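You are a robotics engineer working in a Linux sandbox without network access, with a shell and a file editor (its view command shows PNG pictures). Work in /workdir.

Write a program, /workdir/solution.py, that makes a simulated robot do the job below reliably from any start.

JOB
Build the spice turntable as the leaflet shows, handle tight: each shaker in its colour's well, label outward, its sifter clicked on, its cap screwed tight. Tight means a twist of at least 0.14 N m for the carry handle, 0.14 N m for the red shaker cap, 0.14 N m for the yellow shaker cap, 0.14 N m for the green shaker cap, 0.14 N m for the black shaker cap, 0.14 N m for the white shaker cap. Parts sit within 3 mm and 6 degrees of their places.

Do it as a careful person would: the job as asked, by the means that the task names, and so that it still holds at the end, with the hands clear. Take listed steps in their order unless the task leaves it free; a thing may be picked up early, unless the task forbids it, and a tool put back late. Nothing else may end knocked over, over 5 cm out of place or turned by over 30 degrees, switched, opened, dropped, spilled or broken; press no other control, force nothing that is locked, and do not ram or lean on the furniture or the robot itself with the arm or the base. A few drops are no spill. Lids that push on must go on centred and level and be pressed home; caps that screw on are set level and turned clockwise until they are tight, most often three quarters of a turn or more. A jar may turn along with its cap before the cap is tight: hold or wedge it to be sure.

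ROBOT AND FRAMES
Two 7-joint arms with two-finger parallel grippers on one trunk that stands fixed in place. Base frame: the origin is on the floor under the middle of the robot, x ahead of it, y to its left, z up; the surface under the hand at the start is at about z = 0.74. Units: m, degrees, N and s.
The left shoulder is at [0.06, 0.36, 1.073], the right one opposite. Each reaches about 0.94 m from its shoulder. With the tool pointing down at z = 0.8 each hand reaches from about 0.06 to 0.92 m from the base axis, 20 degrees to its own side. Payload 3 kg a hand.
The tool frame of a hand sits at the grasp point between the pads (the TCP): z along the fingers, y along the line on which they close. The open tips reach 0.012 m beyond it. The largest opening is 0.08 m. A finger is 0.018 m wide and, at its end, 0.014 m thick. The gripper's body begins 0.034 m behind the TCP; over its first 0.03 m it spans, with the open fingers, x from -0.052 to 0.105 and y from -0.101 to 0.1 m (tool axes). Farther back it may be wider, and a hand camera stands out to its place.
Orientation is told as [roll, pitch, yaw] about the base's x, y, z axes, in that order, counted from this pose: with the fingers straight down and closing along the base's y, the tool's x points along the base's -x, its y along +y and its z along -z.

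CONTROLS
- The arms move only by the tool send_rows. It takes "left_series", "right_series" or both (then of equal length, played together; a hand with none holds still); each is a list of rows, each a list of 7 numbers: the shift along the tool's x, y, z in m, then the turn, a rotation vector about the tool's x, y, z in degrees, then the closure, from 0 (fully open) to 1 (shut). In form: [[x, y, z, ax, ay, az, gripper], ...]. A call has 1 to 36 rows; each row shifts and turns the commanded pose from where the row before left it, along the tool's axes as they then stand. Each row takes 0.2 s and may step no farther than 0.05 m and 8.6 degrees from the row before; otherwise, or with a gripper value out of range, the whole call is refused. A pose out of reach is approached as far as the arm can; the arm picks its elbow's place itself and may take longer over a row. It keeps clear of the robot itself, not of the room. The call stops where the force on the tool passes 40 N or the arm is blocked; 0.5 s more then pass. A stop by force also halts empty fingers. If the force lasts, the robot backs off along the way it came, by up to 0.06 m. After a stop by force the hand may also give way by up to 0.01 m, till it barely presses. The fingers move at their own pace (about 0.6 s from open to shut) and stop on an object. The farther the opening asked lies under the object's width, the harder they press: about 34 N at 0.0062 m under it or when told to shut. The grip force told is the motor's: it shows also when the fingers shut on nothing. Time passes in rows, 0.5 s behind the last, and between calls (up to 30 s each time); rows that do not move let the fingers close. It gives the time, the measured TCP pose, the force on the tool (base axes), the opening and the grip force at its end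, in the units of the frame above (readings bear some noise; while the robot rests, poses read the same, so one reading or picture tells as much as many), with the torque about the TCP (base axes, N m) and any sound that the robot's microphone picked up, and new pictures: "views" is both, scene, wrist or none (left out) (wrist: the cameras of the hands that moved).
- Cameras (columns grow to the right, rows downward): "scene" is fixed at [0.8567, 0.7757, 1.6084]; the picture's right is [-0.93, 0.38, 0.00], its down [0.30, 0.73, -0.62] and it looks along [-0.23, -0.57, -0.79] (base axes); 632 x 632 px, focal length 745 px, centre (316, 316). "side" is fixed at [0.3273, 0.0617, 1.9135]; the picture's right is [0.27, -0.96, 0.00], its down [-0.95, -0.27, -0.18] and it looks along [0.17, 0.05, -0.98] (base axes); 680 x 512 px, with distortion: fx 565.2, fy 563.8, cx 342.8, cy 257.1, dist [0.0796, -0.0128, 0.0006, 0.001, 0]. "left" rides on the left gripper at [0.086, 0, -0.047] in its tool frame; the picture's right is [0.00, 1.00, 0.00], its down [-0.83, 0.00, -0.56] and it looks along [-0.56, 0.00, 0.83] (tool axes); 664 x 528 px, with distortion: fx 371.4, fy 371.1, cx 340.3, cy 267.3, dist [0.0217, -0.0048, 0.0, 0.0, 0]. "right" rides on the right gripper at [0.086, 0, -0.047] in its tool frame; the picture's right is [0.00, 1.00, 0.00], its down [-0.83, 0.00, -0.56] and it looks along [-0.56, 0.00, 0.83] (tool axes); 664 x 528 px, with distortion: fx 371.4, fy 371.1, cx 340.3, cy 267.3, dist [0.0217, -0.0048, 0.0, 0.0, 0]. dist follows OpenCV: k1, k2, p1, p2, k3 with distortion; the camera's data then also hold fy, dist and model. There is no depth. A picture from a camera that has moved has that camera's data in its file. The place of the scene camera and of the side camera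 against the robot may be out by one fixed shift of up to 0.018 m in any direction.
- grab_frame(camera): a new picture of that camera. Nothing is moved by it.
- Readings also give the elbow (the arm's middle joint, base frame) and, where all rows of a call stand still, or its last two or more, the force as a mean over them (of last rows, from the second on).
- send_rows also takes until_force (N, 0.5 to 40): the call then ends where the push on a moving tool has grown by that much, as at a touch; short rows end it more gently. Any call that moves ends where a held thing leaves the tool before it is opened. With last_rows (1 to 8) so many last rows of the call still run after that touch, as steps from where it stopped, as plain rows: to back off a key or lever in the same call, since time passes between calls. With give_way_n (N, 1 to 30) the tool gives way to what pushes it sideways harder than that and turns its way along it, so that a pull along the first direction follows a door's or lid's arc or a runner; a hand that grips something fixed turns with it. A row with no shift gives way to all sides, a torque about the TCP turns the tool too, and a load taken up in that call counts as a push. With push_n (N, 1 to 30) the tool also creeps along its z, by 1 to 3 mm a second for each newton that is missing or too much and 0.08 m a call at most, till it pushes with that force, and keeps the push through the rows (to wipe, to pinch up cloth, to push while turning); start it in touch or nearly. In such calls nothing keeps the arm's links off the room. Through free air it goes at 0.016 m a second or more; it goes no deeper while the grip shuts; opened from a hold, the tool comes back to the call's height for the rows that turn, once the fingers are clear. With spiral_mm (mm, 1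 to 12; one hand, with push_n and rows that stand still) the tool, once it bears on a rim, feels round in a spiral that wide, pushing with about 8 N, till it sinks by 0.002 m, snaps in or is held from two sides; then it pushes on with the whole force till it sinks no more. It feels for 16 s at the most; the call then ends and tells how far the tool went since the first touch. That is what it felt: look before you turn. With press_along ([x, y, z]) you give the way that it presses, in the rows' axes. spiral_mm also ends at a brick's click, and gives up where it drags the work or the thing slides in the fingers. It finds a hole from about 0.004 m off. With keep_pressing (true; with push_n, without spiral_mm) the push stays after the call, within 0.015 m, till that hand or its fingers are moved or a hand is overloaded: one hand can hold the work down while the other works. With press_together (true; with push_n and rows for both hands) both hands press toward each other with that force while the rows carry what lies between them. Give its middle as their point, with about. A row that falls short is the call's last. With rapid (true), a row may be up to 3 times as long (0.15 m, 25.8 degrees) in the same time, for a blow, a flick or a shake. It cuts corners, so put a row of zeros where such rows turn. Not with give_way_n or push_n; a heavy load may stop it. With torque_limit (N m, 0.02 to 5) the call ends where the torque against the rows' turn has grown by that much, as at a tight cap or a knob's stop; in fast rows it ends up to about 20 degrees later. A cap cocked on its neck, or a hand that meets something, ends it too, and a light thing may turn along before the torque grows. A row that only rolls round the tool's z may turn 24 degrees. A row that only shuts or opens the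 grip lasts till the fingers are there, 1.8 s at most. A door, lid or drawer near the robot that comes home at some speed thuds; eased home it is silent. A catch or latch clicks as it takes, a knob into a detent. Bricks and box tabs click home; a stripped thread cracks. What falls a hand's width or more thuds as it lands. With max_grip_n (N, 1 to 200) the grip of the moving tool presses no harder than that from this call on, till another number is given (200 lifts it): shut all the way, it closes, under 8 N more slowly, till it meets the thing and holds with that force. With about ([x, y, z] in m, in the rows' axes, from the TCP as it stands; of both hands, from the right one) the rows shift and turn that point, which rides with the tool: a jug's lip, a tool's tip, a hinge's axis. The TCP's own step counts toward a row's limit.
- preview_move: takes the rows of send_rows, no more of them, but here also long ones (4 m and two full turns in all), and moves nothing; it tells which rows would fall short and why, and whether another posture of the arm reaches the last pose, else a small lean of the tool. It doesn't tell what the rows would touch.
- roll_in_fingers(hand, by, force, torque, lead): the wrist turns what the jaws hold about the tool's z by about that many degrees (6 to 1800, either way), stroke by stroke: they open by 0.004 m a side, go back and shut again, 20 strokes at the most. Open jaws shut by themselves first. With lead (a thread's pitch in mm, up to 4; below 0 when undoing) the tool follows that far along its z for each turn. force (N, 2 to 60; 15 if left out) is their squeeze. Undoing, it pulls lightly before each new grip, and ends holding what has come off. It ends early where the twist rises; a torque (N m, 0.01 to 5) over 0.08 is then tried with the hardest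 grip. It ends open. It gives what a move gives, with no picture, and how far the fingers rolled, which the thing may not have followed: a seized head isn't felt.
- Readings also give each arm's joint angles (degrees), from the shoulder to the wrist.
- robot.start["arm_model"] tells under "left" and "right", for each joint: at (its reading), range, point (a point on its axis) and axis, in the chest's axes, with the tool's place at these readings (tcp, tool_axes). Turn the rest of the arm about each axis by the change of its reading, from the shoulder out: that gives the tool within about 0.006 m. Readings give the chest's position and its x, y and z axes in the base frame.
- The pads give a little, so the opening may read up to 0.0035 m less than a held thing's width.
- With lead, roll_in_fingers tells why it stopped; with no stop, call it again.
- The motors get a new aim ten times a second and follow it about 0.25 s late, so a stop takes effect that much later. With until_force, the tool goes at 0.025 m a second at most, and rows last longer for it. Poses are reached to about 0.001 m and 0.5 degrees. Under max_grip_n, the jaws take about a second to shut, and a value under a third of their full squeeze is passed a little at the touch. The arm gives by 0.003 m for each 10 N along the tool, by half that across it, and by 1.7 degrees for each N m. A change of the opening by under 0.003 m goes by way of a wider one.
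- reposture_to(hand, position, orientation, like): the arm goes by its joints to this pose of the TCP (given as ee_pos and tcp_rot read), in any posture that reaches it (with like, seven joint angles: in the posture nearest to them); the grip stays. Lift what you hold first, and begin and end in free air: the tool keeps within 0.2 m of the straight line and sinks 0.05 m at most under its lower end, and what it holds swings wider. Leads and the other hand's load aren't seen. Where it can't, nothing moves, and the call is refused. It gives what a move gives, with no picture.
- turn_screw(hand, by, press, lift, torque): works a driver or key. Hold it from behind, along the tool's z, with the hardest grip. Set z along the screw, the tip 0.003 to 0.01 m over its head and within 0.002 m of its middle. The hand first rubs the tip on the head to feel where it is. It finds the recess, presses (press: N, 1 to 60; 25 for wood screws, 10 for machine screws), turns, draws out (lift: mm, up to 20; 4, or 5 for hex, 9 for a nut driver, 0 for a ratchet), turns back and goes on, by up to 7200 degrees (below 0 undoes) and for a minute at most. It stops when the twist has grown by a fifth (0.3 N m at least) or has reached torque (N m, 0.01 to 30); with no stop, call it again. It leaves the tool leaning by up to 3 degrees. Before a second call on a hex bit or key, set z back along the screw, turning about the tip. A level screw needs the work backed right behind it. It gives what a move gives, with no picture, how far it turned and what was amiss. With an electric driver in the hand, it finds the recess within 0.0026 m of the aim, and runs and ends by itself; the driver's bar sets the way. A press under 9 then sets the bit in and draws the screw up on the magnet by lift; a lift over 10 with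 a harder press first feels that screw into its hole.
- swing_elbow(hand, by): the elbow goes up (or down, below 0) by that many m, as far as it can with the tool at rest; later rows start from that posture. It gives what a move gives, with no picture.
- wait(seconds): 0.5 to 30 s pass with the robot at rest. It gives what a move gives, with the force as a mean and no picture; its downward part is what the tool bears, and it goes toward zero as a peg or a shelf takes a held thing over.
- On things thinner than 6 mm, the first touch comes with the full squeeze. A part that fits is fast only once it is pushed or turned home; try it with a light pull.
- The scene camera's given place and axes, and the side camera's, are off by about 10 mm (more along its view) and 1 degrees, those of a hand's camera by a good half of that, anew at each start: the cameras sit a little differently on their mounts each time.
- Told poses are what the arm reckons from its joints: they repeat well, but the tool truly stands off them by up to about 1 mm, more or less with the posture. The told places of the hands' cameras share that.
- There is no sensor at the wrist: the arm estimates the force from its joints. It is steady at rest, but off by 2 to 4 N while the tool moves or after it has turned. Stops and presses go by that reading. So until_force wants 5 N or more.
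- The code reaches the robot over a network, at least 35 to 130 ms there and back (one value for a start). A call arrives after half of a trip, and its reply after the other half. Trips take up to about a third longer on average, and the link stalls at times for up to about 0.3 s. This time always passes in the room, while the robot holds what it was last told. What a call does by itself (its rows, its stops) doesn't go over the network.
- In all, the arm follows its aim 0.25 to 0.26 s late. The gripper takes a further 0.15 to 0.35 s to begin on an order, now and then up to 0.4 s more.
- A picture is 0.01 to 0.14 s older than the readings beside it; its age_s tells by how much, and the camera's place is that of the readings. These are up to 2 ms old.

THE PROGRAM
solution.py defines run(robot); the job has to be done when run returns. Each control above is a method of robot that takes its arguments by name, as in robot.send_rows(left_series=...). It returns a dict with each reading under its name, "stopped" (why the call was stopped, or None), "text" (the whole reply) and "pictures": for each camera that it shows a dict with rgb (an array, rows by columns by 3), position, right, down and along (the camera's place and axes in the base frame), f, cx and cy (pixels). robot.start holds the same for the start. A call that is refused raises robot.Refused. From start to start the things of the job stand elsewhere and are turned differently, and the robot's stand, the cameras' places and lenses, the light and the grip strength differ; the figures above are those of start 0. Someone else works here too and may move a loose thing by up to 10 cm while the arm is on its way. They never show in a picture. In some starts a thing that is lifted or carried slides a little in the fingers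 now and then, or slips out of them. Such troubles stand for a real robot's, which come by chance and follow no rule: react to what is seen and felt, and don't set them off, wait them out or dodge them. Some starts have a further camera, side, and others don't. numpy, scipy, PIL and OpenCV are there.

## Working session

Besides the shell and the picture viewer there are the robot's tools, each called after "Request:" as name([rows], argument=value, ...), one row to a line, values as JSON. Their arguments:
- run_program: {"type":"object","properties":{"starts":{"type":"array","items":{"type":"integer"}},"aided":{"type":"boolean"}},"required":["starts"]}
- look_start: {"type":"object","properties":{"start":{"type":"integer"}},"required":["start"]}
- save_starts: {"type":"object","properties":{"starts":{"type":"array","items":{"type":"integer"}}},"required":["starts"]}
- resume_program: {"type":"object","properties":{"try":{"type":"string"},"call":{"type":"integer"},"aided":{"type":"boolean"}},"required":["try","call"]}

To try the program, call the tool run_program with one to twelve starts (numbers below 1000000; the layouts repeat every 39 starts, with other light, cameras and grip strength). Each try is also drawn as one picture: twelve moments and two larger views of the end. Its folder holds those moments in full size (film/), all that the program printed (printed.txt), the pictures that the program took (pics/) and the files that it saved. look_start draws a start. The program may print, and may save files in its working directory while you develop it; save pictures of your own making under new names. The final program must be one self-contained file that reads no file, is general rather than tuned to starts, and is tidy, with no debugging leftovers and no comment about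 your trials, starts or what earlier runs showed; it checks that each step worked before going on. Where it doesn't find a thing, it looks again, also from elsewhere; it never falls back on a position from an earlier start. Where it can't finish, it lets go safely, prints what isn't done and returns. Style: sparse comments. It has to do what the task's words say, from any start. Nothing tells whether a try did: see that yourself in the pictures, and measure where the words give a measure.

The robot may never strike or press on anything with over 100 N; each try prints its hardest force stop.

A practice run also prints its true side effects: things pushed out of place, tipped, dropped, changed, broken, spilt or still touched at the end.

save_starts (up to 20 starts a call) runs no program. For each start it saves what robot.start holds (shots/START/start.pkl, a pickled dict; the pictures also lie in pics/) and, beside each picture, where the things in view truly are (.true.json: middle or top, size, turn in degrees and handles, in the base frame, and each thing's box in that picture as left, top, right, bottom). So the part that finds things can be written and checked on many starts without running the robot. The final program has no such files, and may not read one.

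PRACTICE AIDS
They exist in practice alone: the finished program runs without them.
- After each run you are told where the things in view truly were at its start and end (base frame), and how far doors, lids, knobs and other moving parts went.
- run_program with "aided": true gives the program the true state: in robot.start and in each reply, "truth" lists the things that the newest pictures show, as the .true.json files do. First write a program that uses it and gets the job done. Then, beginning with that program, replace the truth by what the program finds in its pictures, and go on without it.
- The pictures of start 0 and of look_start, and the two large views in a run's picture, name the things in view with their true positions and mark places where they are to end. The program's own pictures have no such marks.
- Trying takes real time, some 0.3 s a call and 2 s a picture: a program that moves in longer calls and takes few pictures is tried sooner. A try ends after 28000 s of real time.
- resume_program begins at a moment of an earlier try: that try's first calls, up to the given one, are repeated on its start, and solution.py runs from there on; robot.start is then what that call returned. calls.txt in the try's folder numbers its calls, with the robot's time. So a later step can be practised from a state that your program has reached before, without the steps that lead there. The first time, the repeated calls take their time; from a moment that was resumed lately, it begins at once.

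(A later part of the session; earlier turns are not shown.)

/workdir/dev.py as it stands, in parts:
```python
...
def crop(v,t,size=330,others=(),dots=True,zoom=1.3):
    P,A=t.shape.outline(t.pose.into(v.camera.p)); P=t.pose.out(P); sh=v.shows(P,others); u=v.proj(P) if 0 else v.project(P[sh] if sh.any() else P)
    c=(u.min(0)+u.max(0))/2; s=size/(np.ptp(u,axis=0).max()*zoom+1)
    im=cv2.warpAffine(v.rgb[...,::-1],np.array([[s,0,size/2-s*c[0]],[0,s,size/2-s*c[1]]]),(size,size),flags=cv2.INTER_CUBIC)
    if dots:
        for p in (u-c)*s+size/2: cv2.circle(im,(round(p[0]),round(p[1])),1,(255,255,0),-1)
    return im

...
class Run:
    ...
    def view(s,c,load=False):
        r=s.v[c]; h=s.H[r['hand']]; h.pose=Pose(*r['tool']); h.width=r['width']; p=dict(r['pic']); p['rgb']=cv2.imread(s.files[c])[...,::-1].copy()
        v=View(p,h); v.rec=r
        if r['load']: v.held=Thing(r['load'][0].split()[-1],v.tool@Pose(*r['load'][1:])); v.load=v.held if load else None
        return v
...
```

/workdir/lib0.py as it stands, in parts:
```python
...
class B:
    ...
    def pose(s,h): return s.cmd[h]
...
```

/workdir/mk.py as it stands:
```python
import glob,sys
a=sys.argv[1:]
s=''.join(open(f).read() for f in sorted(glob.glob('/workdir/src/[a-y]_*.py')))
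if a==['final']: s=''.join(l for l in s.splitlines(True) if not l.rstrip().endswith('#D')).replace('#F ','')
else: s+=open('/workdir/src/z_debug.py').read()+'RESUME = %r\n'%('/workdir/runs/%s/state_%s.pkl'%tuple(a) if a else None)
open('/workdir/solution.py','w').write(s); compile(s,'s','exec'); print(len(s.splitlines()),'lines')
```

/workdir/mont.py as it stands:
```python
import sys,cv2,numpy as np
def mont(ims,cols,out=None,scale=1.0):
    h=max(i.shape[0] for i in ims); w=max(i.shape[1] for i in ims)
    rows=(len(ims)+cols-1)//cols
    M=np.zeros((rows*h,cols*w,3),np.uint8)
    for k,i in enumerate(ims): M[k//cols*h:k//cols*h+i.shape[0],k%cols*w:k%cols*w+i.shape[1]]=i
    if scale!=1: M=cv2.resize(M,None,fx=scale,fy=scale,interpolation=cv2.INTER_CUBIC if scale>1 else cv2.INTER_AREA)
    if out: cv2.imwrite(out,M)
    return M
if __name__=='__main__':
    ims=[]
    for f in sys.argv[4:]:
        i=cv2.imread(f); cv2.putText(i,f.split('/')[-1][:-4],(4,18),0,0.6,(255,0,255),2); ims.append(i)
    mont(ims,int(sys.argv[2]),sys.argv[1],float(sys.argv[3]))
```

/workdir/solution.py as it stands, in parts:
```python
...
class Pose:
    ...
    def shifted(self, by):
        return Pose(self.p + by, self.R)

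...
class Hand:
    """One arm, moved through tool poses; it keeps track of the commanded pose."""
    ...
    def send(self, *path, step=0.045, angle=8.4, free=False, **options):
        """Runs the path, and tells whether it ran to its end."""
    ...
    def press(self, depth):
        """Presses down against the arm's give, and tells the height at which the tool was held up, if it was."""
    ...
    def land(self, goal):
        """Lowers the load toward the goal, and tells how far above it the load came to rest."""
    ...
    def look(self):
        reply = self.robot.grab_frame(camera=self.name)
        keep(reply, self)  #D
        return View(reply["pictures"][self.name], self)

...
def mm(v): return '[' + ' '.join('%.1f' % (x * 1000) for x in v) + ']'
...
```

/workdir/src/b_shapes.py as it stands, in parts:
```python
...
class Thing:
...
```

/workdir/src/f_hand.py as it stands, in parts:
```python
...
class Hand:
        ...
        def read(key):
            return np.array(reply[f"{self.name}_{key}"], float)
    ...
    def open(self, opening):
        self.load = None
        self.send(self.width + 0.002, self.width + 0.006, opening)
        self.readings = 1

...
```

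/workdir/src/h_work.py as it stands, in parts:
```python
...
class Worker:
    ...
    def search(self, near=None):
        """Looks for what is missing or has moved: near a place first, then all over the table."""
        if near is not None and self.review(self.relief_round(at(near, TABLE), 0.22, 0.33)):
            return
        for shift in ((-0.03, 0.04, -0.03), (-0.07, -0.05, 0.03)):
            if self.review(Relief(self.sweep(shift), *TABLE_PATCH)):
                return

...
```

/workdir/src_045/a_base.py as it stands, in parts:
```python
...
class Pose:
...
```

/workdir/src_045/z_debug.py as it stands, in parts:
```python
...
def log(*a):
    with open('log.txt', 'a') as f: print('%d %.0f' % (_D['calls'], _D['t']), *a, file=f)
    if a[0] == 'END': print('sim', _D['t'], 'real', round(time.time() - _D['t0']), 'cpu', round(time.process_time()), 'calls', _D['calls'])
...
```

```bash
cd /workdir && cat > t15.py <<'E'
exec(open('dev.py').read())
R=Run('046_start24')
for c in sorted(R.v):
    if 440<c<720:
        T=R.v[c]['truth']
        print(c, R.v[c]['load'] and R.v[c]['load'][0], *[(n,T[n]['centre'],T[n]['tilt'],T[n]['yaw']) for n in ('red sifter','red shaker','yellow sifter') if n in T], R.files[c].split('/')[-1])
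E
python3 t15.py | cut -c1-220; cat runs/046_start24/printed.txt | tail -5
```

```text
445 None ('red sifter', [0.595, -0.035, 0.756], 0, -110.0) ('red shaker', [0.675, 0.28, 0.827], 0, -165.0) ('yellow sifter', [0.352, 0.12, 0.744], 0, -64.0) 482_left.png
450 None ('red sifter', [0.595, -0.035, 0.756], 0, -110.0) ('red shaker', [0.675, 0.28, 0.827], 0, -165.0) ('yellow sifter', [0.352, 0.12, 0.744], 0, -64.0) 488_left.png
453 None ('red sifter', [0.595, -0.035, 0.756], 0, -110.0) ('red shaker', [0.675, 0.28, 0.827], 0, -165.0) ('yellow sifter', [0.352, 0.12, 0.744], 0, -64.0) 491_left.png
457 yellow sifter ('red sifter', [0.595, -0.035, 0.756], 0, -110.0) ('red shaker', [0.675, 0.28, 0.827], 0, -165.0) ('yellow sifter', [0.352, 0.12, 0.745], 0, -64.0) 495_left.png
461 yellow sifter ('red sifter', [0.595, -0.035, 0.756], 0, -110.0) ('red shaker', [0.675, 0.28, 0.827], 0, -165.0) ('yellow sifter', [0.666, 0.188, 0.931], 0, -4.0) 499_left.png
464 yellow sifter ('red sifter', [0.595, -0.035, 0.756], 0, -110.0) ('red shaker', [0.675, 0.28, 0.827], 0, -165.0) ('yellow sifter', [0.63, 0.222, 0.897], 0, -4.0) 502_left.png
470 None ('red sifter', [0.595, -0.035, 0.756], 0, -110.0) ('red shaker', [0.675, 0.279, 0.827], 0, -165.0) ('yellow sifter', [0.629, 0.223, 0.867], 0, -4.0) 508_left.png
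472 None ('red sifter', [0.595, -0.035, 0.756], 0, -110.0) ('red shaker', [0.675, 0.279, 0.827], 0, -165.0) ('yellow sifter', [0.629, 0.223, 0.867], 0, -4.0) 510_left.png
476 None ('red sifter', [0.595, -0.035, 0.756], 0, -110.0) ('red shaker', [0.675, 0.279, 0.827], 0, -165.0) ('yellow sifter', [0.629, 0.223, 0.867], 0, -4.0) 514_left.png
479 None ('red sifter', [0.595, -0.035, 0.756], 0, -110.0) ('red shaker', [0.675, 0.279, 0.827], 0, -165.0) ('yellow sifter', [0.629, 0.223, 0.867], 0, -4.0) 518_left.png
483 red sifter ('red sifter', [0.596, -0.035, 0.757], 0, -110.0) ('red shaker', [0.675, 0.279, 0.827], 0, -165.0) ('yellow sifter', [0.629, 0.223, 0.867], 0, -4.0) 522_left.png
487 red sifter ('red sifter', [0.719, 0.255, 0.934], 0, -65.0) ('red shaker', [0.675, 0.279, 0.827], 0, -165.0) ('yellow sifter', [0.629, 0.223, 0.867], 0, -4.0) 526_left.png
490 red sifter ('red sifter', [0.675, 0.28, 0.899], 0, -65.0) ('red shaker', [0.675, 0.279, 0.827], 0, -165.0) ('yellow sifter', [0.629, 0.223, 0.867], 0, -4.0) 529_left.png
502 red sifter ('red sifter', [0.719, 0.254, 0.932], 0, -65.0) ('red shaker', [0.676, 0.279, 0.827], 0, -165.0) ('yellow sifter', [0.629, 0.224, 0.867], 0, -4.0) 541_left.png
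505 red sifter ('red sifter', [0.675, 0.279, 0.898], 0, -65.0) ('red shaker', [0.676, 0.279, 0.827], 0, -165.0) ('yellow sifter', [0.629, 0.224, 0.867], 0, -4.0) 544_left.png
552 None ('red sifter', [0.674, 0.279, 0.866], 0, -64.0) ('red shaker', [0.674, 0.279, 0.827], 0, -166.0) ('yellow sifter', [0.629, 0.223, 0.867], 0, -4.0) 593_left.png
554 None ('red sifter', [0.674, 0.279, 0.866], 0, -64.0) ('red shaker', [0.674, 0.279, 0.827], 0, -166.0) ('yellow sifter', [0.629, 0.223, 0.867], 0, -4.0) 595_left.png
558 None ('red sifter', [0.674, 0.279, 0.866], 0, -64.0) ('red shaker', [0.674, 0.279, 0.827], 0, -166.0) ('yellow sifter', [0.629, 0.223, 0.867], 0, -4.0) 599_left.png
561 None ('red sifter', [0.674, 0.279, 0.866], 0, -64.0) ('red shaker', [0.674, 0.279, 0.827], 0, -166.0) ('yellow sifter', [0.629, 0.223, 0.867], 0, -4.0) 602_left.png
565 green sifter ('red sifter', [0.674, 0.279, 0.866], 0, -64.0) ('red shaker', [0.674, 0.279, 0.827], 0, -166.0) ('yellow sifter', [0.629, 0.223, 0.867], 0, -4.0) 606_left.png
569 green sifter ('red sifter', [0.674, 0.279, 0.866], 0, -64.0) ('red shaker', [0.674, 0.279, 0.827], 0, -166.0) ('yellow sifter', [0.629, 0.223, 0.867], 0, -4.0) 611_left.png
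572 green sifter ('red sifter', [0.674, 0.279, 0.866], 0, -64.0) ('red shaker', [0.674, 0.279, 0.827], 0, -166.0) ('yellow sifter', [0.629, 0.223, 0.867], 0, -4.0) 614_left.png
578 None ('red sifter', [0.674, 0.279, 0.866], 0, -64.0) ('red shaker', [0.674, 0.279, 0.827], 0, -166.0) ('yellow sifter', [0.629, 0.223, 0.867], 0, -4.0) 620_left.png
580 None ('red sifter', [0.674, 0.279, 0.866], 0, -64.0) ('red shaker', [0.674, 0.279, 0.827], 0, -166.0) ('yellow sifter', [0.629, 0.223, 0.867], 0, -4.0) 622_left.png
587 None ('red sifter', [0.674, 0.279, 0.866], 0, -64.0) ('red shaker', [0.674, 0.279, 0.827], 0, -166.0) ('yellow sifter', [0.629, 0.223, 0.867], 0, -4.0) 629_right.png
590 None ('red sifter', [0.674, 0.279, 0.866], 0, -64.0) ('red shaker', [0.674, 0.279, 0.827], 0, -166.0) ('yellow sifter', [0.629, 0.223, 0.867], 0, -4.0) 632_right.png
594 white sifter ('red sifter', [0.674, 0.279, 0.866], 0, -64.0) ('red shaker', [0.674, 0.279, 0.827], 0, -166.0) ('yellow sifter', [0.629, 0.223, 0.867], 0, -4.0) 636_right.png
596 white sifter ('red sifter', [0.674, 0.279, 0.866], 0, -64.0) ('red shaker', [0.674, 0.279, 0.827], 0, -166.0) ('yellow sifter', [0.629, 0.223, 0.867], 0, -4.0) 638_right.png
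605 None ('red sifter', [0.674, 0.279, 0.866], 0, -64.0) ('red shaker', [0.674, 0.279, 0.827], 0, -166.0) ('yellow sifter', [0.629, 0.223, 0.867], 0, -4.0) 648_right.png
612 None ('red sifter', [0.674, 0.279, 0.866], 0, -64.0) ('red shaker', [0.674, 0.279, 0.827], 0, -166.0) ('yellow sifter', [0.629, 0.223, 0.867], 0, -4.0) 655_left.png
615 None ('red sifter', [0.674, 0.279, 0.866], 0, -64.0) ('red shaker', [0.674, 0.279, 0.827], 0, -166.0) ('yellow sifter', [0.629, 0.223, 0.867], 0, -4.0) 658_left.png
619 white sifter ('red sifter', [0.674, 0.279, 0.866], 0, -64.0) ('red shaker', [0.674, 0.279, 0.827], 0, -166.0) ('yellow sifter', [0.629, 0.223, 0.867], 0, -4.0) 662_left.png
623 white sifter ('red sifter', [0.674, 0.279, 0.866], 0, -64.0) ('red shaker', [0.674, 0.279, 0.827], 0, -166.0) ('yellow sifter', [0.629, 0.223, 0.867], 0, -4.0) 666_left.png
626 white sifter ('red sifter', [0.674, 0.279, 0.866], 0, -64.0) ('red shaker', [0.674, 0.279, 0.827], 0, -166.0) ('yellow sifter', [0.629, 0.223, 0.867], 0, -4.0) 669_left.png
632 None ('red sifter', [0.674, 0.279, 0.866], 0, -65.0) ('red shaker', [0.675, 0.279, 0.827], 0, -166.0) ('yellow sifter', [0.629, 0.224, 0.867], 0, -4.0) 676_left.png
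634 None ('red sifter', [0.674, 0.279, 0.866], 0, -65.0) ('red shaker', [0.675, 0.279, 0.827], 0, -166.0) ('yellow sifter', [0.629, 0.224, 0.867], 0, -4.0) 678_left.png
638 None ('red sifter', [0.674, 0.279, 0.866], 0, -65.0) ('red shaker', [0.675, 0.279, 0.827], 0, -166.0) ('yellow sifter', [0.629, 0.224, 0.867], 0, -4.0) 682_left.png
641 None ('red sifter', [0.674, 0.279, 0.866], 0, -65.0) ('red shaker', [0.675, 0.279, 0.827], 0, -166.0) ('yellow sifter', [0.629, 0.224, 0.867], 0, -4.0) 685_left.png
645 black sifter ('red sifter', [0.674, 0.279, 0.866], 0, -65.0) ('red shaker', [0.675, 0.279, 0.827], 0, -166.0) ('yellow sifter', [0.629, 0.224, 0.867], 0, -4.0) 689_left.png
649 black sifter ('red sifter', [0.674, 0.279, 0.866], 0, -65.0) ('red shaker', [0.675, 0.279, 0.827], 0, -166.0) ('yellow sifter', [0.629, 0.224, 0.867], 0, -4.0) 693_left.png
652 black sifter ('red sifter', [0.674, 0.279, 0.866], 0, -65.0) ('red shaker', [0.675, 0.279, 0.827], 0, -166.0) ('yellow sifter', [0.629, 0.224, 0.867], 0, -4.0) 696_left.png
658 None ('red sifter', [0.674, 0.279, 0.866], 0, -64.0) ('red shaker', [0.674, 0.279, 0.827], 0, -166.0) ('yellow sifter', [0.629, 0.223, 0.867], 0, -4.0) 702_left.png
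660 None ('red sifter', [0.674, 0.279, 0.866], 0, -64.0) ('red shaker', [0.674, 0.279, 0.827], 0, -166.0) ('yellow sifter', [0.629, 0.223, 0.867], 0, -4.0) 704_left.png
667 None ('red sifter', [0.674, 0.279, 0.866], 0, -64.0) ('red shaker', [0.674, 0.279, 0.827], 0, -166.0) ('yellow sifter', [0.629, 0.223, 0.867], 0, -4.0) 711_right.png
670 None ('red sifter', [0.674, 0.279, 0.866], 0, -64.0) ('red shaker', [0.674, 0.279, 0.827], 0, -166.0) ('yellow sifter', [0.629, 0.223, 0.867], 0, -4.0) 714_right.png
674 yellow cap ('red sifter', [0.674, 0.279, 0.866], 0, -64.0) ('red shaker', [0.674, 0.279, 0.827], 0, -166.0) ('yellow sifter', [0.629, 0.223, 0.867], 0, -4.0) 719_right.png
676 yellow cap ('red sifter', [0.674, 0.279, 0.866], 0, -64.0) ('red shaker', [0.674, 0.279, 0.827], 0, -166.0) ('yellow sifter', [0.629, 0.223, 0.867], 0, -4.0) 721_right.png
685 None ('red sifter', [0.674, 0.279, 0.866], 0, -64.0) ('red shaker', [0.674, 0.279, 0.827], 0, -166.0) ('yellow sifter', [0.629, 0.223, 0.867], 0, -4.0) 730_right.png
692 None ('red sifter', [0.674, 0.279, 0.866], 0, -64.0) ('red shaker', [0.674, 0.279, 0.827], 0, -166.0) ('yellow sifter', [0.629, 0.223, 0.867], 0, -4.0) 737_left.png
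695 None ('red sifter', [0.674, 0.279, 0.866], 0, -64.0) ('red shaker', [0.674, 0.279, 0.827], 0, -166.0) ('yellow sifter', [0.629, 0.223, 0.867], 0, -4.0) 740_left.png
699 yellow cap ('red sifter', [0.674, 0.279, 0.866], 0, -64.0) ('red shaker', [0.674, 0.279, 0.827], 0, -166.0) ('yellow sifter', [0.629, 0.223, 0.867], 0, -4.0) 744_left.png
703 yellow cap ('red sifter', [0.674, 0.279, 0.866], 0, -64.0) ('red shaker', [0.674, 0.279, 0.827], 0, -166.0) ('yellow sifter', [0.629, 0.223, 0.867], 0, -4.0) 749_left.png
706 yellow cap ('red sifter', [0.674, 0.279, 0.866], 0, -64.0) ('red shaker', [0.674, 0.279, 0.827], 0, -166.0) ('yellow sifter', [0.629, 0.223, 0.867], 0, -4.0) 752_left.png
714 None ('red sifter', [0.676, 0.279, 0.866], 0, -66.0) ('red shaker', [0.676, 0.28, 0.827], 0, -167.0) ('yellow sifter', [0.629, 0.224, 0.867], 0, -4.0) 760_left.png
715 None ('red sifter', [0.676, 0.279, 0.866], 0, -66.0) ('red shaker', [0.676, 0.28, 0.827], 0, -167.0) ('yellow sifter', [0.629, 0.224, 0.867], 0, -4.0) 761_left.png
The turntable is built.
sim 1601.0 real 3561 cpu 142 calls 1416
```

```bash
cd /workdir && for f in runs/04[3-6]_start*/log.txt; do awk -v f=$f '/hold .* sifter/{s=$5" "$4; if(!a){a=1;n=0}} a&&/press/{n++; l=$0} a&&/let go/{printf "%s:%d ", s,n; a=0} END{print f}' $f | sed 's/sifter //g'; done
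```

```text
runs/043_start1/log.txt
green:1 green:1 runs/043_start11/log.txt
runs/043_start12/log.txt
runs/043_start15/log.txt
runs/043_start16/log.txt
runs/043_start17/log.txt
runs/043_start18/log.txt
runs/043_start19/log.txt
runs/043_start5/log.txt
runs/043_start53/log.txt
runs/043_start8/log.txt
runs/043_start9/log.txt
green:1 green:1 black:1 black:1 yellow:1 white:1 red:1 red:1 runs/044_start11/log.txt
white:1 green:1 green:1 black:1 yellow:1 white:1 red:1 red:1 runs/044_start12/log.txt
black:1 green:1 green:1 white:1 white:1 yellow:1 yellow:1 red:1 runs/044_start15/log.txt
red:1 white:1 white:1 yellow:1 yellow:1 black:1 green:1 green:1 runs/044_start16/log.txt
green:1 green:1 black:1 black:1 yellow:1 white:1 red:1 red:1 runs/044_start17/log.txt
yellow:1 green:1 green:1 red:1 black:1 black:1 white:1 white:1 runs/044_start19/log.txt
green:1 green:1 yellow:1 red:1 black:1 white:1 white:1 runs/044_start8/log.txt
yellow:1 green:1 red:1 black:1 white:1 white:1 runs/044_start9/log.txt
yellow:1 red:1 red:1 white:1 white:1 yellow:1 black:1 green:1 runs/045_start20/log.txt
black:1 black:1 white:1 green:1 red:1 red:1 yellow:1 yellow:1 runs/045_start21/log.txt
red:1 red:1 white:1 white:1 yellow:1 black:1 black:1 green:1 runs/045_start22/log.txt
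yellow:1 white:1 black:1 red:1 red:1 green:1 green:1 yellow:1 runs/045_start23/log.txt
yellow:1 yellow:1 red:1 green:1 runs/045_start24/log.txt
red:1 runs/045_start25/log.txt
runs/045_start26/log.txt
green:1 black:1 black:1 white:1 white:1 green:1 red:1 yellow:1 yellow:1 runs/045_start27/log.txt
white:1 black:1 black:1 white:1 green:1 red:1 red:1 yellow:1 yellow:1 runs/045_start28/log.txt
yellow:1 yellow:1 red:19 green:1 white:1 white:1 black:1 runs/046_start24/log.txt
red:1 green:1 black:1 yellow:1 white:1 white:2 red:1 runs/046_start25/log.txt
yellow:1 yellow:1 red:1 red:1 green:1 green:1 white:1 black:1 runs/046_start26/log.txt
yellow:1 red:1 red:1 yellow:1 white:1 white:1 green:1 black:1 runs/046_start59/log.txt
black:1 black:1 white:1 green:1 red:1 red:1 yellow:1 yellow:1 runs/046_start60/log.txt
red:1 red:1 white:1 white:1 yellow:1 black:1 black:1 green:1 runs/046_start61/log.txt
yellow:1 white:1 black:1 red:1 red:1 green:1 green:1 yellow:1 runs/046_start62/log.txt
black:12 black:1 white:1 white:1 green:1 green:1 red:1 yellow:1 yellow:1 runs/046_start66/log.txt
white:1 black:1 black:1 white:1 red:1 red:1 green:1 yellow:1 yellow:1 runs/046_start67/log.txt
```

```bash
cd /workdir && n=$(grep -n "hold black sifter" runs/046_start66/log.txt | head -1 | cut -d: -f1); sed -n "$((n-8)),$((n+60))p" runs/046_start66/log.txt | cut -c1-170
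```

```text
558 619   untwist right [ 39. -70. -58. 148. -53.  88.  31.]
560 623    now [-42. -33.   8. 153.   5.  60. -18.]
562 623 pick black sifter right tool [ 0.694 -0.378  0.753] swivel 2 lean [ 0. -0.  0.] open 0.05
565 627   confirm black sifter [0.4 0.2 -0.0] 0.81 1
568 628   confirm black sifter [-0.6 -0.3 -0.0] 0.85 1
568 628   confirm black sifter [0.3 0.1 -0.1] 0.77 2
568 628   seen False black sifter [ 0.694 -0.378  0.745] tilt 0 match 0.77 err [0.1 -0.1 0.6] tilt 0 dyaw 0
571 633   shut 0.0331 [ 0.5 -0.1  0.8]
574 634   hold black sifter [-0.2 0.6 -0.1] [-0.0 0.0 -0.1] [ 0. -0. -0.] 0.66 0.84 true-seen ('[0.1 -0.5 -0.2]', 0) 
575 634 set down black sifter [ 0.531 -0.21   0.753] swivel -3 lean [ 0. -0.  0.]
577 636 DROP black sifter [ 0.694 -0.378  0.899]
578 637    HEARD ['heard: thud']
579 639 TROUBLE the black sifter slipped out of the fingers
593 650 review ['black sifter']
593 650 refound black sifter [ 0.694 -0.377  0.744] tilt 0 match 0.76 err [-0.3 0.5 0.0] tilt 0 dyaw 0
595 650 pick black sifter right tool [ 0.694 -0.377  0.753] swivel 2 lean [-0. -0.  0.] open 0.05
598 653   confirm black sifter [0.7 -0.2 -0.0] 0.85 1
601 655   confirm black sifter [-0.2 0.8 0.0] 0.86 1
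601 655   confirm black sifter [0.1 -0.4 0.0] 0.75 2
601 655   seen False black sifter [ 0.694 -0.377  0.744] tilt 0 match 0.75 err [0.3 0.7 0.1] tilt 0 dyaw 0
604 659   shut 0.0331 [-0.5  0.3 -1.1]
607 661   hold black sifter [0.0 0.1 0.0] [-0.1 0.3 -0.2] [0.  0.1 0. ] 0.71 0.82 true-seen ('[0.9 -0.1 -0.2]', 0) 
608 661 set down black sifter [ 0.531 -0.21   0.753] swivel -3 lean [ 0. -0.  0.]
613 671    press 2.5 [-2.3  0.4  5.6] False
614 672   landed [0.4 0.2 -0.4]
616 674   let go [0.6 0.4 8.0] 0.75 ('[0.1 -0.1 0.4]', 0) 
620 678 pick black sifter left tool [ 0.531 -0.21   0.753] swivel 5 lean [0. 0. 0.] open 0.05
622 683    stop left  [1.3 -4.6 4.0] [0.4 0.2 0.2] [-2.2  1.6  0.6]
623 683   confirm black sifter [0.3 -0.3 -0.0] 0.79 1
626 684   confirm black sifter [0.1 0.1 -0.0] 0.84 1
626 684   confirm black sifter [-0.1 -0.1 -0.0] 0.82 2
626 684   seen False black sifter [ 0.531 -0.21   0.744] tilt 0 match 0.82 err [-0.2 0.1 0.4] tilt 0 dyaw 0
629 689   shut 0.0333 [-0.3 -0.5  0.2]
637 695   hold black sifter [-0.1 -0.2 -0.0] [-0.3 -0.1 -0.3] [ 0.  0. -0.] 0.78 0.79 true-seen ('[-0.4 -0.1 0.3]', 0) 
637 695   base deck [0.3 -0.1 -0.0] 0.4 0.68 2
637 695   true deck [0.79  0.07  0.793] tilt 0 match 0.86 err [0.2 0.1 -0.1] tilt 0 dyaw 0
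637 695   base black shaker [-0.2 -0.3 0.1] -1.2 0.56 2
637 695   true black shaker [0.734 0.097 0.827] tilt 0 match 0.63 err [0.2 -0.3 -0.1] tilt 0 dyaw 0
638 696   above [0.1 -0.3 10.3]
640 699    press 2.4 [-1.5  0.2  4.5] True
641 700   down 0.0 [-0.4 -0.0 0.0]
643 702   let go [-0.8 0.0 7.8] 0.9 ('[-0.7 0.1 -0.6]', 0) 
645 703   follow [0.2 -0.1 -0.3] black sifter [0.734 0.097 0.866] tilt 0 match 0.91 err [-0.6 0.6 -0.9] tilt 0 dyaw 0
645 703 checkpoint
647 706    stop left  [-2.5 -0.7 -2.2] [ 0.  -0.2  0.3] [ 0.   2.6 -1.5]
649 706 pick white sifter right tool [ 0.768 -0.197  0.765] swivel 2 lean [0. 0. 0.] open 0.05
652 710   confirm white sifter [0.1 0.2 0.0] 0.96 1
655 712   confirm white sifter [-0.6 -0.6 -0.0] 0.96 1
655 712   confirm white sifter [0.4 0.4 -0.1] 0.85 2
655 712   seen False white sifter [ 0.768 -0.197  0.756] tilt 0 match 0.85 err [0.3 0.4 -0.1] tilt 0 dyaw -0
658 716   shut 0.033 [ 0.1 -0.6  0.4]
661 717   hold white sifter [-0.1 0.3 -0.3] [-0.4 0.3 -0.7] [ 0.  -0.1  0. ] 0.91 0.77 true-seen ('[0.4 -0.5 40.1]', 0) 
662 717 set down white sifter [ 0.531 -0.21   0.753] swivel -3 lean [-0.  0.  0.]
664 720 DROP white sifter [ 0.69 -0.2   0.9 ]
665 722    HEARD ['heard: thud']
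666 724 TROUBLE the white sifter slipped out of the fingers
680 735 review ['white sifter']
680 735 refound white sifter [ 0.734 -0.266  0.757] tilt 0 match 0.81 err [-33.8 -68.9 0.5] tilt 0 dyaw -0
680 735   untwist right [-32.  37.  53.  97. -44.  61. -98.]
682 739    now [  18.   22.   -7.   95.   -7.   58. -120.]
684 739 pick white sifter right tool [ 0.734 -0.266  0.765] swivel 7 lean [-0. -0.  0.] open 0.05
687 742   confirm white sifter [0.1 -0.8 0.0] 0.85 1
690 744   confirm white sifter [-0.3 0.5 -0.0] 0.93 1
690 744   confirm white sifter [0.1 -0.3 0.0] 0.81 2
690 744   seen True white sifter [ 0.734 -0.266  0.757] tilt 0 match 0.81 err [-33.9 -69.4 0.6] tilt 0 dyaw -0
693 748   shut 0.0333 [-0.3 -0.4  0.2]
698 757 giver [122. -64. -86. 136.  70.  21. -56.] [0.5002 0.0001 1.0701] 0.0333
699 757   hold white sifter [0.0 0.2 0.2] [-0.1 0.5 0.0] [0.  0.2 0. ] 0.91 0.79 true-seen ('[-239.6 -337.5 -205.0]', 0) 
702 765 taker [  14.    3.    6.  137.  105.   78. -137.] [0.2 0.1 0.2]
```

```bash
cd /workdir && cat > t15.py <<'E'
exec(open('dev.py').read())
for name in sorted(glob.glob('runs/04[456]_start*')):
    R=Run(name.split('/')[-1]); last={}
    out=[]
    for c in sorted(R.v):
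        T=R.v[c]['truth']
        for n in T:
            if n.endswith('sifter'):
                z=T[n]['centre'][2]
                if 0.86<z<0.872 and last.get(n)!=z: out.append(f"{n[:3]}@{c}:{z*1000:.0f}")
                last[n]=z
    print(name[5:],*out)
E
python3 t15.py | cut -c1-260
```

```text
044_start11 gre@407:867 bla@460:867 yel@486:867 red@567:867
044_start12 gre@535:867 bla@561:867 yel@587:867 red@666:867
044_start15 bla@473:867 gre@526:867 yel@632:867 red@672:867
044_start16 red@403:867 yel@507:867 bla@533:867 gre@586:867
044_start17 gre@521:867 bla@574:867 yel@600:867 red@679:867
044_start19 yel@393:867 gre@442:867 red@468:867 bla@523:867
044_start8 gre@472:867 yel@498:867 red@524:867 bla@550:867
044_start9 yel@337:867 gre@363:867 red@389:867 bla@415:867
045_start20 red@442:867 yel@521:867 bla@547:867 gre@573:867
045_start21 bla@370:867 gre@422:867 red@475:867 yel@528:867
045_start22 red@423:867 yel@498:867 bla@551:867 gre@577:867
045_start23 bla@416:867 red@469:867 gre@522:867 yel@548:867 red@832:866 red@835:867
045_start24 yel@366:867 red@392:867 gre@418:867
045_start25
045_start26
045_start27 bla@518:867 gre@599:867 red@639:867 yel@692:867
045_start28 bla@429:867 gre@481:867 red@536:867 yel@589:867
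046_start24 yel@470:867 red@552:866 gre@578:867 bla@658:867
046_start25 gre@432:867 bla@458:867 yel@484:867 red@568:867
046_start26 yel@462:867 red@518:867 gre@572:867 bla@638:867 red@771:866 red@774:867
046_start59 red@617:867 yel@643:867 gre@723:867 bla@749:867
046_start60 bla@723:867 gre@775:867 red@829:867 yel@885:867
046_start61 red@450:867 yel@603:867 bla@690:867 gre@745:867
046_start62 bla@452:867 red@506:867 gre@560:867 yel@586:867
046_start66 bla@643:867 whi@783:867 gre@810:867 red@883:867 yel@986:867 bla@1326:868 whi@1326:866 whi@1332:867
046_start67 bla@612:867 red@692:867 gre@718:867 yel@772:867
```

```bash
cd /workdir && sed -n '95,177p' src/b_shapes.py; n=$(grep -n "hold .* sifter" runs/046_start66/log.txt | head -1); echo "$n" | cut -c1-150
```

```text
    def skin(self):
        return np.vstack([body.skin(max(0.005, body.half.max() / 6)) for body in self.bodies])

    def distance(self, points):
        return np.min([body.distance(points) for body in self.bodies], axis=0)

    def hides(self, points, eye):
        return np.any([body.hides(points, eye) for body in self.bodies if body.opaque], axis=0)

    def outline(self, eye):
        points, along = np.concatenate([solid.outline(eye) for solid in self.solids if solid.drawn], 1)
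        shown = ~self.hides(points, eye)
        return points[shown], along[shown]


TABLE = 0.74
BOARD = TABLE + 0.012
COLOURS = ("red", "yellow", "green", "black", "white")
COLOURED = ("shaker", "sifter", "cap")
PARTS = ["foot", "ring", "deck", *(f"{colour} {kind}" for kind in COLOURED for colour in COLOURS), "handle"]
WELLS = {colour: Pose(toward(72.0 * i) * 0.062, turn(Z * 72 * i)) for i, colour in enumerate(COLOURS)}
SHAPES = {
    "board": Shape(Solid((150, 380), 0, 12), Solid((150, 380), -50, 12, opaque=False, drawn=False), period=180),
    "leaflet": Shape(Solid((148.5, 210), 0, 0), Solid((148.5, 210), -170, 0, drawn=False)),
    "foot": Shape(Solid(75, 0, 18), Solid(6, 18, 55.5), Solid(3, 55.5, 63), sure=0.5),
    "ring": Shape(Solid(28, 0, 9), Solid(6.3, 9, 9)),
    "deck": Shape(Solid(94.4, 0, 7), Solid(14, 7, 28), Solid(6.3, 28, 28),
                  *(Solid((25, 25), 7, 25, place=well) for well in WELLS.values()), period=72, sure=0.5),
    "shaker": Shape(Solid((21, 21), 0, 66, 4.5, opaque=False), Solid(14.5, 69, 82, opaque=False),
                    Solid(17.3, 69, 69), Solid((18.5, 18.5), 3, 63, 4), Solid(12, 63, 77.5), period=90, sure=0.45),
    "sifter": Shape(Solid(17, 0, 9), Solid(2, 9, 9)),
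    "cap": Shape(Solid(21, 0, 20)),
    "handle": Shape(Solid(13, 0, 8), Solid(6, 8, 87), Solid(16, 87, 112, 6), sure=0.52),
    "rim": Shape(Solid(94.4, 0, 7)),
    "turntable": Shape(Solid(94.4, 0, 123)),
}


class Thing:
    def __init__(self, kind, pose, colour=None):
        self.kind, self.shape, self.pose, self.colour = kind, SHAPES[kind], pose, colour
        self.match, self.in_sight, self.turned, self.misses = 0.0, 0.0, 0.0, []
        self.labelled = self.inverted = False

    @property
    def name(self):
        return f"{self.colour} {self.kind}" if self.colour else self.kind

    @property
    def certainty(self):
        return self.match / self.shape.sure

    @property
    def middle(self):
        return self.pose.out(Z * self.shape.height / 2)

    @property
    def skin(self):
        return self.pose.out(self.shape.skin)

    def distance(self, points):
        return self.shape.distance(self.pose.into(points))

    def overlaps(self, other):
        return apart(self.middle, other.middle) < 0.3 and min(
            a.distance(np.vstack([b.skin, b.middle])).min() for a, b in ((self, other), (other, self))) < -0.0032

    def hides(self, points, eye):
        sight = unit(points.mean(0) - eye)
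        off = np.linalg.norm(np.cross(self.middle - eye, sight))
        if off > np.hypot(self.shape.radius, self.shape.height / 2) + np.ptp(points, axis=0).max():
            return np.zeros(len(points), bool)
        return self.shape.hides(self.pose.into(points), self.pose.into(eye))


@cache
def fingers(opening):
    """Both fingers, in the tool's frame."""
    return Shape(*(Solid((9, half), low, high, place=Pose(Y * side * (opening / 2 + middle / 1000)))
                   for side in (-1, 1)
                   for middle, half, low, high in ((7, 7, -10, 12), (11, 9, -22, -10), (16, 11, -40, -22))))


44:136 149   hold green sifter [-0.1 0.3 -0.2] [0.1 0.1 0.2] [-0. -0.  0.] 0.87 0.86 true-seen ('[0.1 -0.0 -0.2]', 0) 
```

```bash
cd /workdir && cat > t16.py <<'E'
import re,glob,numpy as np
rows=[]
for f in sorted(glob.glob('runs/04[0-6]_start*/log.txt')):
    L=open(f).read().split('\n'); h=None
    for i,l in enumerate(L):
        m=re.search(r"hold (\w+) sifter \[(.*?)\].*true-seen \('\[(.*?)\]'",l)
        if m and 'base deck' in L[i+1]:
            hz=float(m[2].split()[2]); tz=float(m[3].split()[2])
            rest=L[i+1:i+10]
            p=[x for x in rest if ' press ' in x]; d=[x for x in rest if ' down ' in x]
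            if p and d and abs(tz)<3: rows.append((round(hz+tz,1),hz,float(d[0].split()[3]),p[0].split()[-1],f[5:16],m[1],l.split()[0]))
rows.sort()
print(len(rows))
for r in rows[:16]+rows[-4:]: print(r)
print([r for r in rows if r[3]!='True'])
print(np.percentile([r[2] for r in rows],[0,5,25,50,75,95,100]))
E
python3 t16.py
```

```text
127
(-1.8, -0.4, -0.6, 'True', '044_start12', 'black', '555')
(-1.6, -0.7, -1.1, 'True', '044_start19', 'red', '462')
(-1.4, -0.3, -0.3, 'True', '044_start12', 'yellow', '581')
(-1.2, -0.3, -0.1, 'True', '041_start13', 'black', '336')
(-1.1, -0.3, -0.3, 'True', '045_start21', 'green', '416')
(-1.0, -0.4, -0.5, 'True', '041_start6/', 'green', '398')
(-0.9, 0.1, -0.1, 'True', '045_start21', 'yellow', '522')
(-0.8, -0.5, 0.0, 'True', '044_start17', 'yellow', '594')
(-0.8, -0.5, 0.1, 'False', '046_start24', 'red', '490')
(-0.8, -0.3, -0.1, 'True', '046_start25', 'yellow', '478')
(-0.8, -0.2, -0.1, 'True', '045_start28', 'green', '475')
(-0.8, -0.0, 0.1, 'True', '044_start9/', 'green', '357')
(-0.7, -0.0, -0.3, 'True', '044_start11', 'black', '454')
(-0.7, 0.2, -0.4, 'True', '046_start60', 'black', '717')
(-0.7, 0.2, 0.3, 'True', '045_start28', 'black', '423')
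(-0.7, 0.3, -1.4, 'True', '046_start62', 'yellow', '580')
(0.6, 0.1, 0.3, 'True', '044_start15', 'red', '666')
(0.9, -0.2, -0.1, 'True', '041_start6/', 'red', '424')
(0.9, 0.2, 0.7, 'True', '046_start24', 'yellow', '464')
(1.0, 0.2, 0.7, 'True', '041_start9/', 'red', '401')
[(-0.8, -0.5, 0.1, 'False', '046_start24', 'red', '490'), (0.0, 0.3, -0.0, 'False', '046_start24', 'red', '505')]
[-1.4  -0.67 -0.3  -0.1   0.1   0.57  1.8 ]
```

```bash
cd /workdir && cat > t15.py <<'E'
exec(open('dev.py').read())
R=Run('046_start24'); ims=[]
for c in (487,490,502,552,554,470):
    v=R.view(c); n='red' if c!=470 else 'yellow'
    t=Thing('sifter',Pose(np.array(R.v[c]['truth'][n+' shaker']['centre'])+Z*.035))
    ims.append(crop(v,t,420,dots=False,zoom=2.6))
cv2.imwrite('v/o.png',np.vstack([np.hstack(ims[:3]),np.hstack(ims[3:])]))
E
python3 t15.py; awk '$1>=690 && $1<=900' runs/046_start24/log.txt | grep -A24 "hold red cap" | cut -c1-150 | tail -30
```

```text
802 835   hold red cap [-0.2 0.4 -0.2] [-0.1 -0.6 -0.2] [ 0.   0.1 -0. ] 0.87 0.85 true-seen ('[-0.5 0.1 0.5]', 1) 
802 835   base deck [-0.3 -0.6 -0.1] -0.7 0.71 2
802 835   true deck [0.691 0.219 0.793] tilt 0 match 0.78 err [0.8 0.4 -0.2] tilt 0 dyaw -0
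802 835   base red sifter [-1.5 -0.1 -0.0] -0.0 0.8 2
802 835   true red sifter [0.682 0.28  0.866] tilt 0 match 0.86 err [0.8 0.1 0.3] tilt 0 dyaw -0
803 836   above [0.4 -0.1 16.1]
805 839    press 2.4 [-1.   0.3  2.8] False
806 840   down -0.5 [1.0 0.2 -0.5]
810 845   let go [-0.8 0.2 4.3] 0.95 ('[0.3 0.3 0.6]', 0) 
810 845   stroke to 50 turned 77 twist 0.00 False ([0.682, 0.281, 0.868], 3.0, 0, -173.0, -173.0)
811 845   follow [0.5 0.6 -0.2] red cap [0.682 0.281 0.869] tilt 0 match 0.95 err [0.3 -0.3 0.5] tilt 0 dyaw 0
817 853   let go [0.6 -0.0 4.6] 0.87 ('[0.1 -0.2 0.2]', 0) 
818 854   stroke to -50 turned 113 twist 0.07 True ([0.683, 0.281, 0.868], -33.0, 0, -175.0, -173.0)
819 854   follow [0.8 0.5 -0.4] red cap [0.683 0.281 0.868] tilt 0 match 0.87 err [0.1 -0.3 0.0] tilt 0 dyaw 0
825 865   let go [-0.3 0.4 4.2] 0.92 ('[0.3 -0.5 0.6]', 0) 
825 865   stroke to 46 turned 202 twist 0.00 False ([0.683, 0.28, 0.867], -122.0, 0, -173.0, -173.0)
826 865   follow [0.1 0.2 -0.0] red cap [0.683 0.28  0.868] tilt 0 match 0.92 err [0.3 0.5 0.6] tilt 0 dyaw -0
832 873   let go [0.1 -0.2 5.3] 0.89 ('[-0.1 -0.5 0.1]', 0) 
833 874   stroke to -51 turned 239 twist -0.04 True ([0.683, 0.281, 0.867], -158.0, 0, -176.0, -173.0)
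834 874   follow [0.1 0.5 -0.4] red cap [0.683 0.281 0.867] tilt 0 match 0.90 err [0.4 -0.2 -0.1] tilt 0 dyaw -0
840 884   let go [-0.1 0.2 3.9] 0.93 ('[0.8 -0.3 0.6]', 0) 
840 884   stroke to 49 turned 324 twist 0.00 False ([0.683, 0.281, 0.866], 116.0, 0, -175.0, -173.0)
841 884   follow [0.3 0.9 -0.0] red cap [0.684 0.281 0.867] tilt 0 match 0.93 err [0.8 0.2 0.6] tilt 0 dyaw -0
847 892   let go [1.0 0.7 4.7] 0.88 ('[-0.1 -0.2 -0.0]', 0) 
848 894   stroke to -51 turned 360 twist -0.06 True ([0.684, 0.281, 0.866], 80.0, 0, -176.0, -174.0)
```

View /workdir/v/o.png

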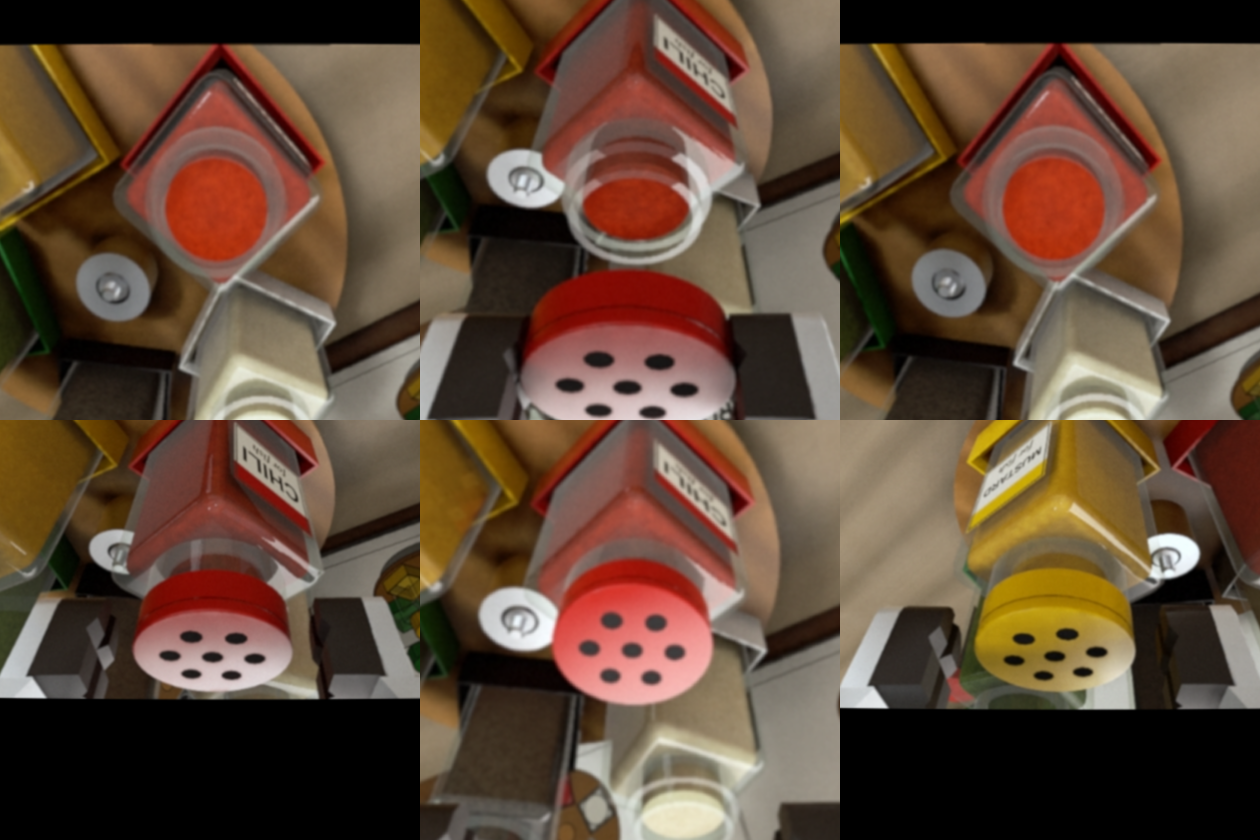

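```bash
cd /workdir && cat > exp_head.py <<'E'

class Talk:
    def __init__(s, r): s.r = r; s.start = r.start; s.Refused = r.Refused
    def __getattr__(s, n):
        def f(**k):
            r = getattr(s.r, n)(**k)
            h = [l for l in r['text'].split('\n') if 'heard' in l]
            T = {t['name']: (t['centre'], t['tilt'], t['yaw']) for t in r.get('truth', []) if n == 'grab_frame' and t['name'] in WATCH}
            print(' ', n[:4], '%.1f' % r['time_s'], mm(r['left_ee_pos']), r['left_tcp_rot'], r['left_wrist_force'], r['left_gripper_width'], 'STOP' if r.get('stopped') else '', h or '', T or '')
            return r
        return f
WATCH = ('red sifter', 'chili shaker')
def run(robot):
    robot = Talk(robot); h = Hand(robot, 'left'); h.opening = 0.0
E
cat > exp1.py <<'E'
    goal = h.pose.shifted(np.array([.2, .2, -10.3]) / 1000)
    print('land', h.land(goal)); h.look()
    if not h.snapped:
        print('open'); h.open(0.046); h.look()
        h.send(h.aim.shifted(Z * .02)); h.send(0.004)
        print('top'); print(h.land(goal.shifted(Z * .0077))); h.look()
        for d in (.004, .006, .009):
            if not h.snapped: print('press', d); h.press(d)
        h.send(h.aim.shifted(Z * .02)); h.look()
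E
python3 mk.py && cat exp_head.py exp1.py >> solution.py
```

```text
1886 lines
```

Request:
resume_program(try="046_start24", call=491, aided=true)

```text
start 24: the program crashed; ended at 518 s after 4 calls; force stops 0; side effects: shaker chili is still touched; shaker chili sifter is still touched; picture: runs/047_start24/film.png
truly, at the start (base frame, m): turntable foot middle [0.69, 0.22, 0.784], turned -90.0 degrees; bearing ring middle [0.469, 0.256, 0.751], turned -75.0 degrees; turntable deck middle [0.637, 0.568, 0.766], turned -147.0 degrees; chili shaker middle [0.525, -0.063, 0.793], turned 168.0 degrees; mustard shaker middle [0.546, 0.294, 0.793], turned -11.0 degrees; dill shaker middle [0.579, 0.104, 0.793], turned -29.0 degrees; pepper shaker middle [0.66, 0.386, 0.793], turned -156.0 degrees; garlic shaker middle [0.641, -0.153, 0.793], turned 65.0 degrees; red sifter middle [0.595, -0.035, 0.756], turned -110.0 degrees; red shaker cap middle [0.736, -0.026, 0.762], turned -70.0 degrees; yellow sifter middle [0.455, 0.112, 0.744], turned -98.0 degrees; yellow shaker cap middle [0.79, -0.191, 0.75], turned -155.0 degrees; green sifter middle [0.408, -0.122, 0.744], turned 173.0 degrees; green shaker cap middle [0.807, -0.106, 0.757], turned -177.0 degrees; black sifter middle [0.386, -0.011, 0.744], turned -105.0 degrees; black shaker cap middle [0.52, 0.023, 0.762], turned 132.0 degrees
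truly, at the end (base frame, m): turntable foot middle [0.69, 0.22, 0.784], turned -90.0 degrees; bearing ring middle [0.69, 0.221, 0.774], turned -90.0 degrees; turntable deck middle [0.691, 0.22, 0.793], turned -165.0 degrees; chili shaker middle [0.676, 0.28, 0.827], turned -165.0 degrees; mustard shaker middle [0.629, 0.224, 0.827], turned -93.0 degrees; dill shaker middle [0.668, 0.162, 0.827], turned -21.0 degrees; pepper shaker middle [0.739, 0.181, 0.827], turned 51.0 degrees; garlic shaker middle [0.744, 0.253, 0.827], turned 123.0 degrees; red sifter middle [0.676, 0.28, 0.867], turned -65.0 degrees; red shaker cap middle [0.736, -0.026, 0.762], turned -70.0 degrees; yellow sifter middle [0.629, 0.224, 0.867], turned -4.0 degrees; yellow shaker cap middle [0.79, -0.191, 0.75], turned -155.0 degrees; green sifter middle [0.408, -0.122, 0.744], turned 173.0 degrees; green shaker cap middle [0.807, -0.106, 0.757], turned -177.0 degrees; black sifter middle [0.386, -0.011, 0.744], turned -105.0 degrees; black shaker cap middle [0.52, 0.023, 0.762], turned 132.0 degrees
  send 516.4 [675.3 279.6 874.3] [0.0, -0.2, -30.0] [0.6, -1.0, -0.9] 0.0332 STOP  
  send 517.3 [675.4 279.7 874.1] [0.0, -0.3, -30.0] [0.1, -0.9, 2.9] 0.0332   
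  send 518.1 [675.4 279.6 874.2] [0.0, -0.2, -30.0] [0.1, -1.3, 1.1] 0.0332   
land 0.00019999999999997797
Traceback (most recent call last):
  File "solution.py", line 1902, in run
    print('land', h.land(goal)); h.look()
                                 ~~~~~~^^
  File "solution.py", line 928, in look
    reply = self.robot.grab_frame(camera=self.name)
  File "solution.py", line 1895, in f
    print(' ', n[:4], '%.1f' % r['time_s'], mm(r['left_ee_pos']), r['left_tcp_rot'], r['left_wrist_force'], r['left_gripper_width'], 'STOP' if r.get('stopped') else '', h or '', T or '')
                               ~^^^^^^^^^^
KeyError: 'time_s'
```

```bash
cd /workdir && python3 - <<'E'
s=open('exp_head.py').read()
s=s.replace("            print(' ', n[:4]","            if n == 'grab_frame': print('  look', T, h or ''); return r\n            print(' ', n[:4]")
open('exp_head.py','w').write(s)
E
python3 mk.py && cat exp_head.py exp1.py >> solution.py
```

```text
1886 lines
```

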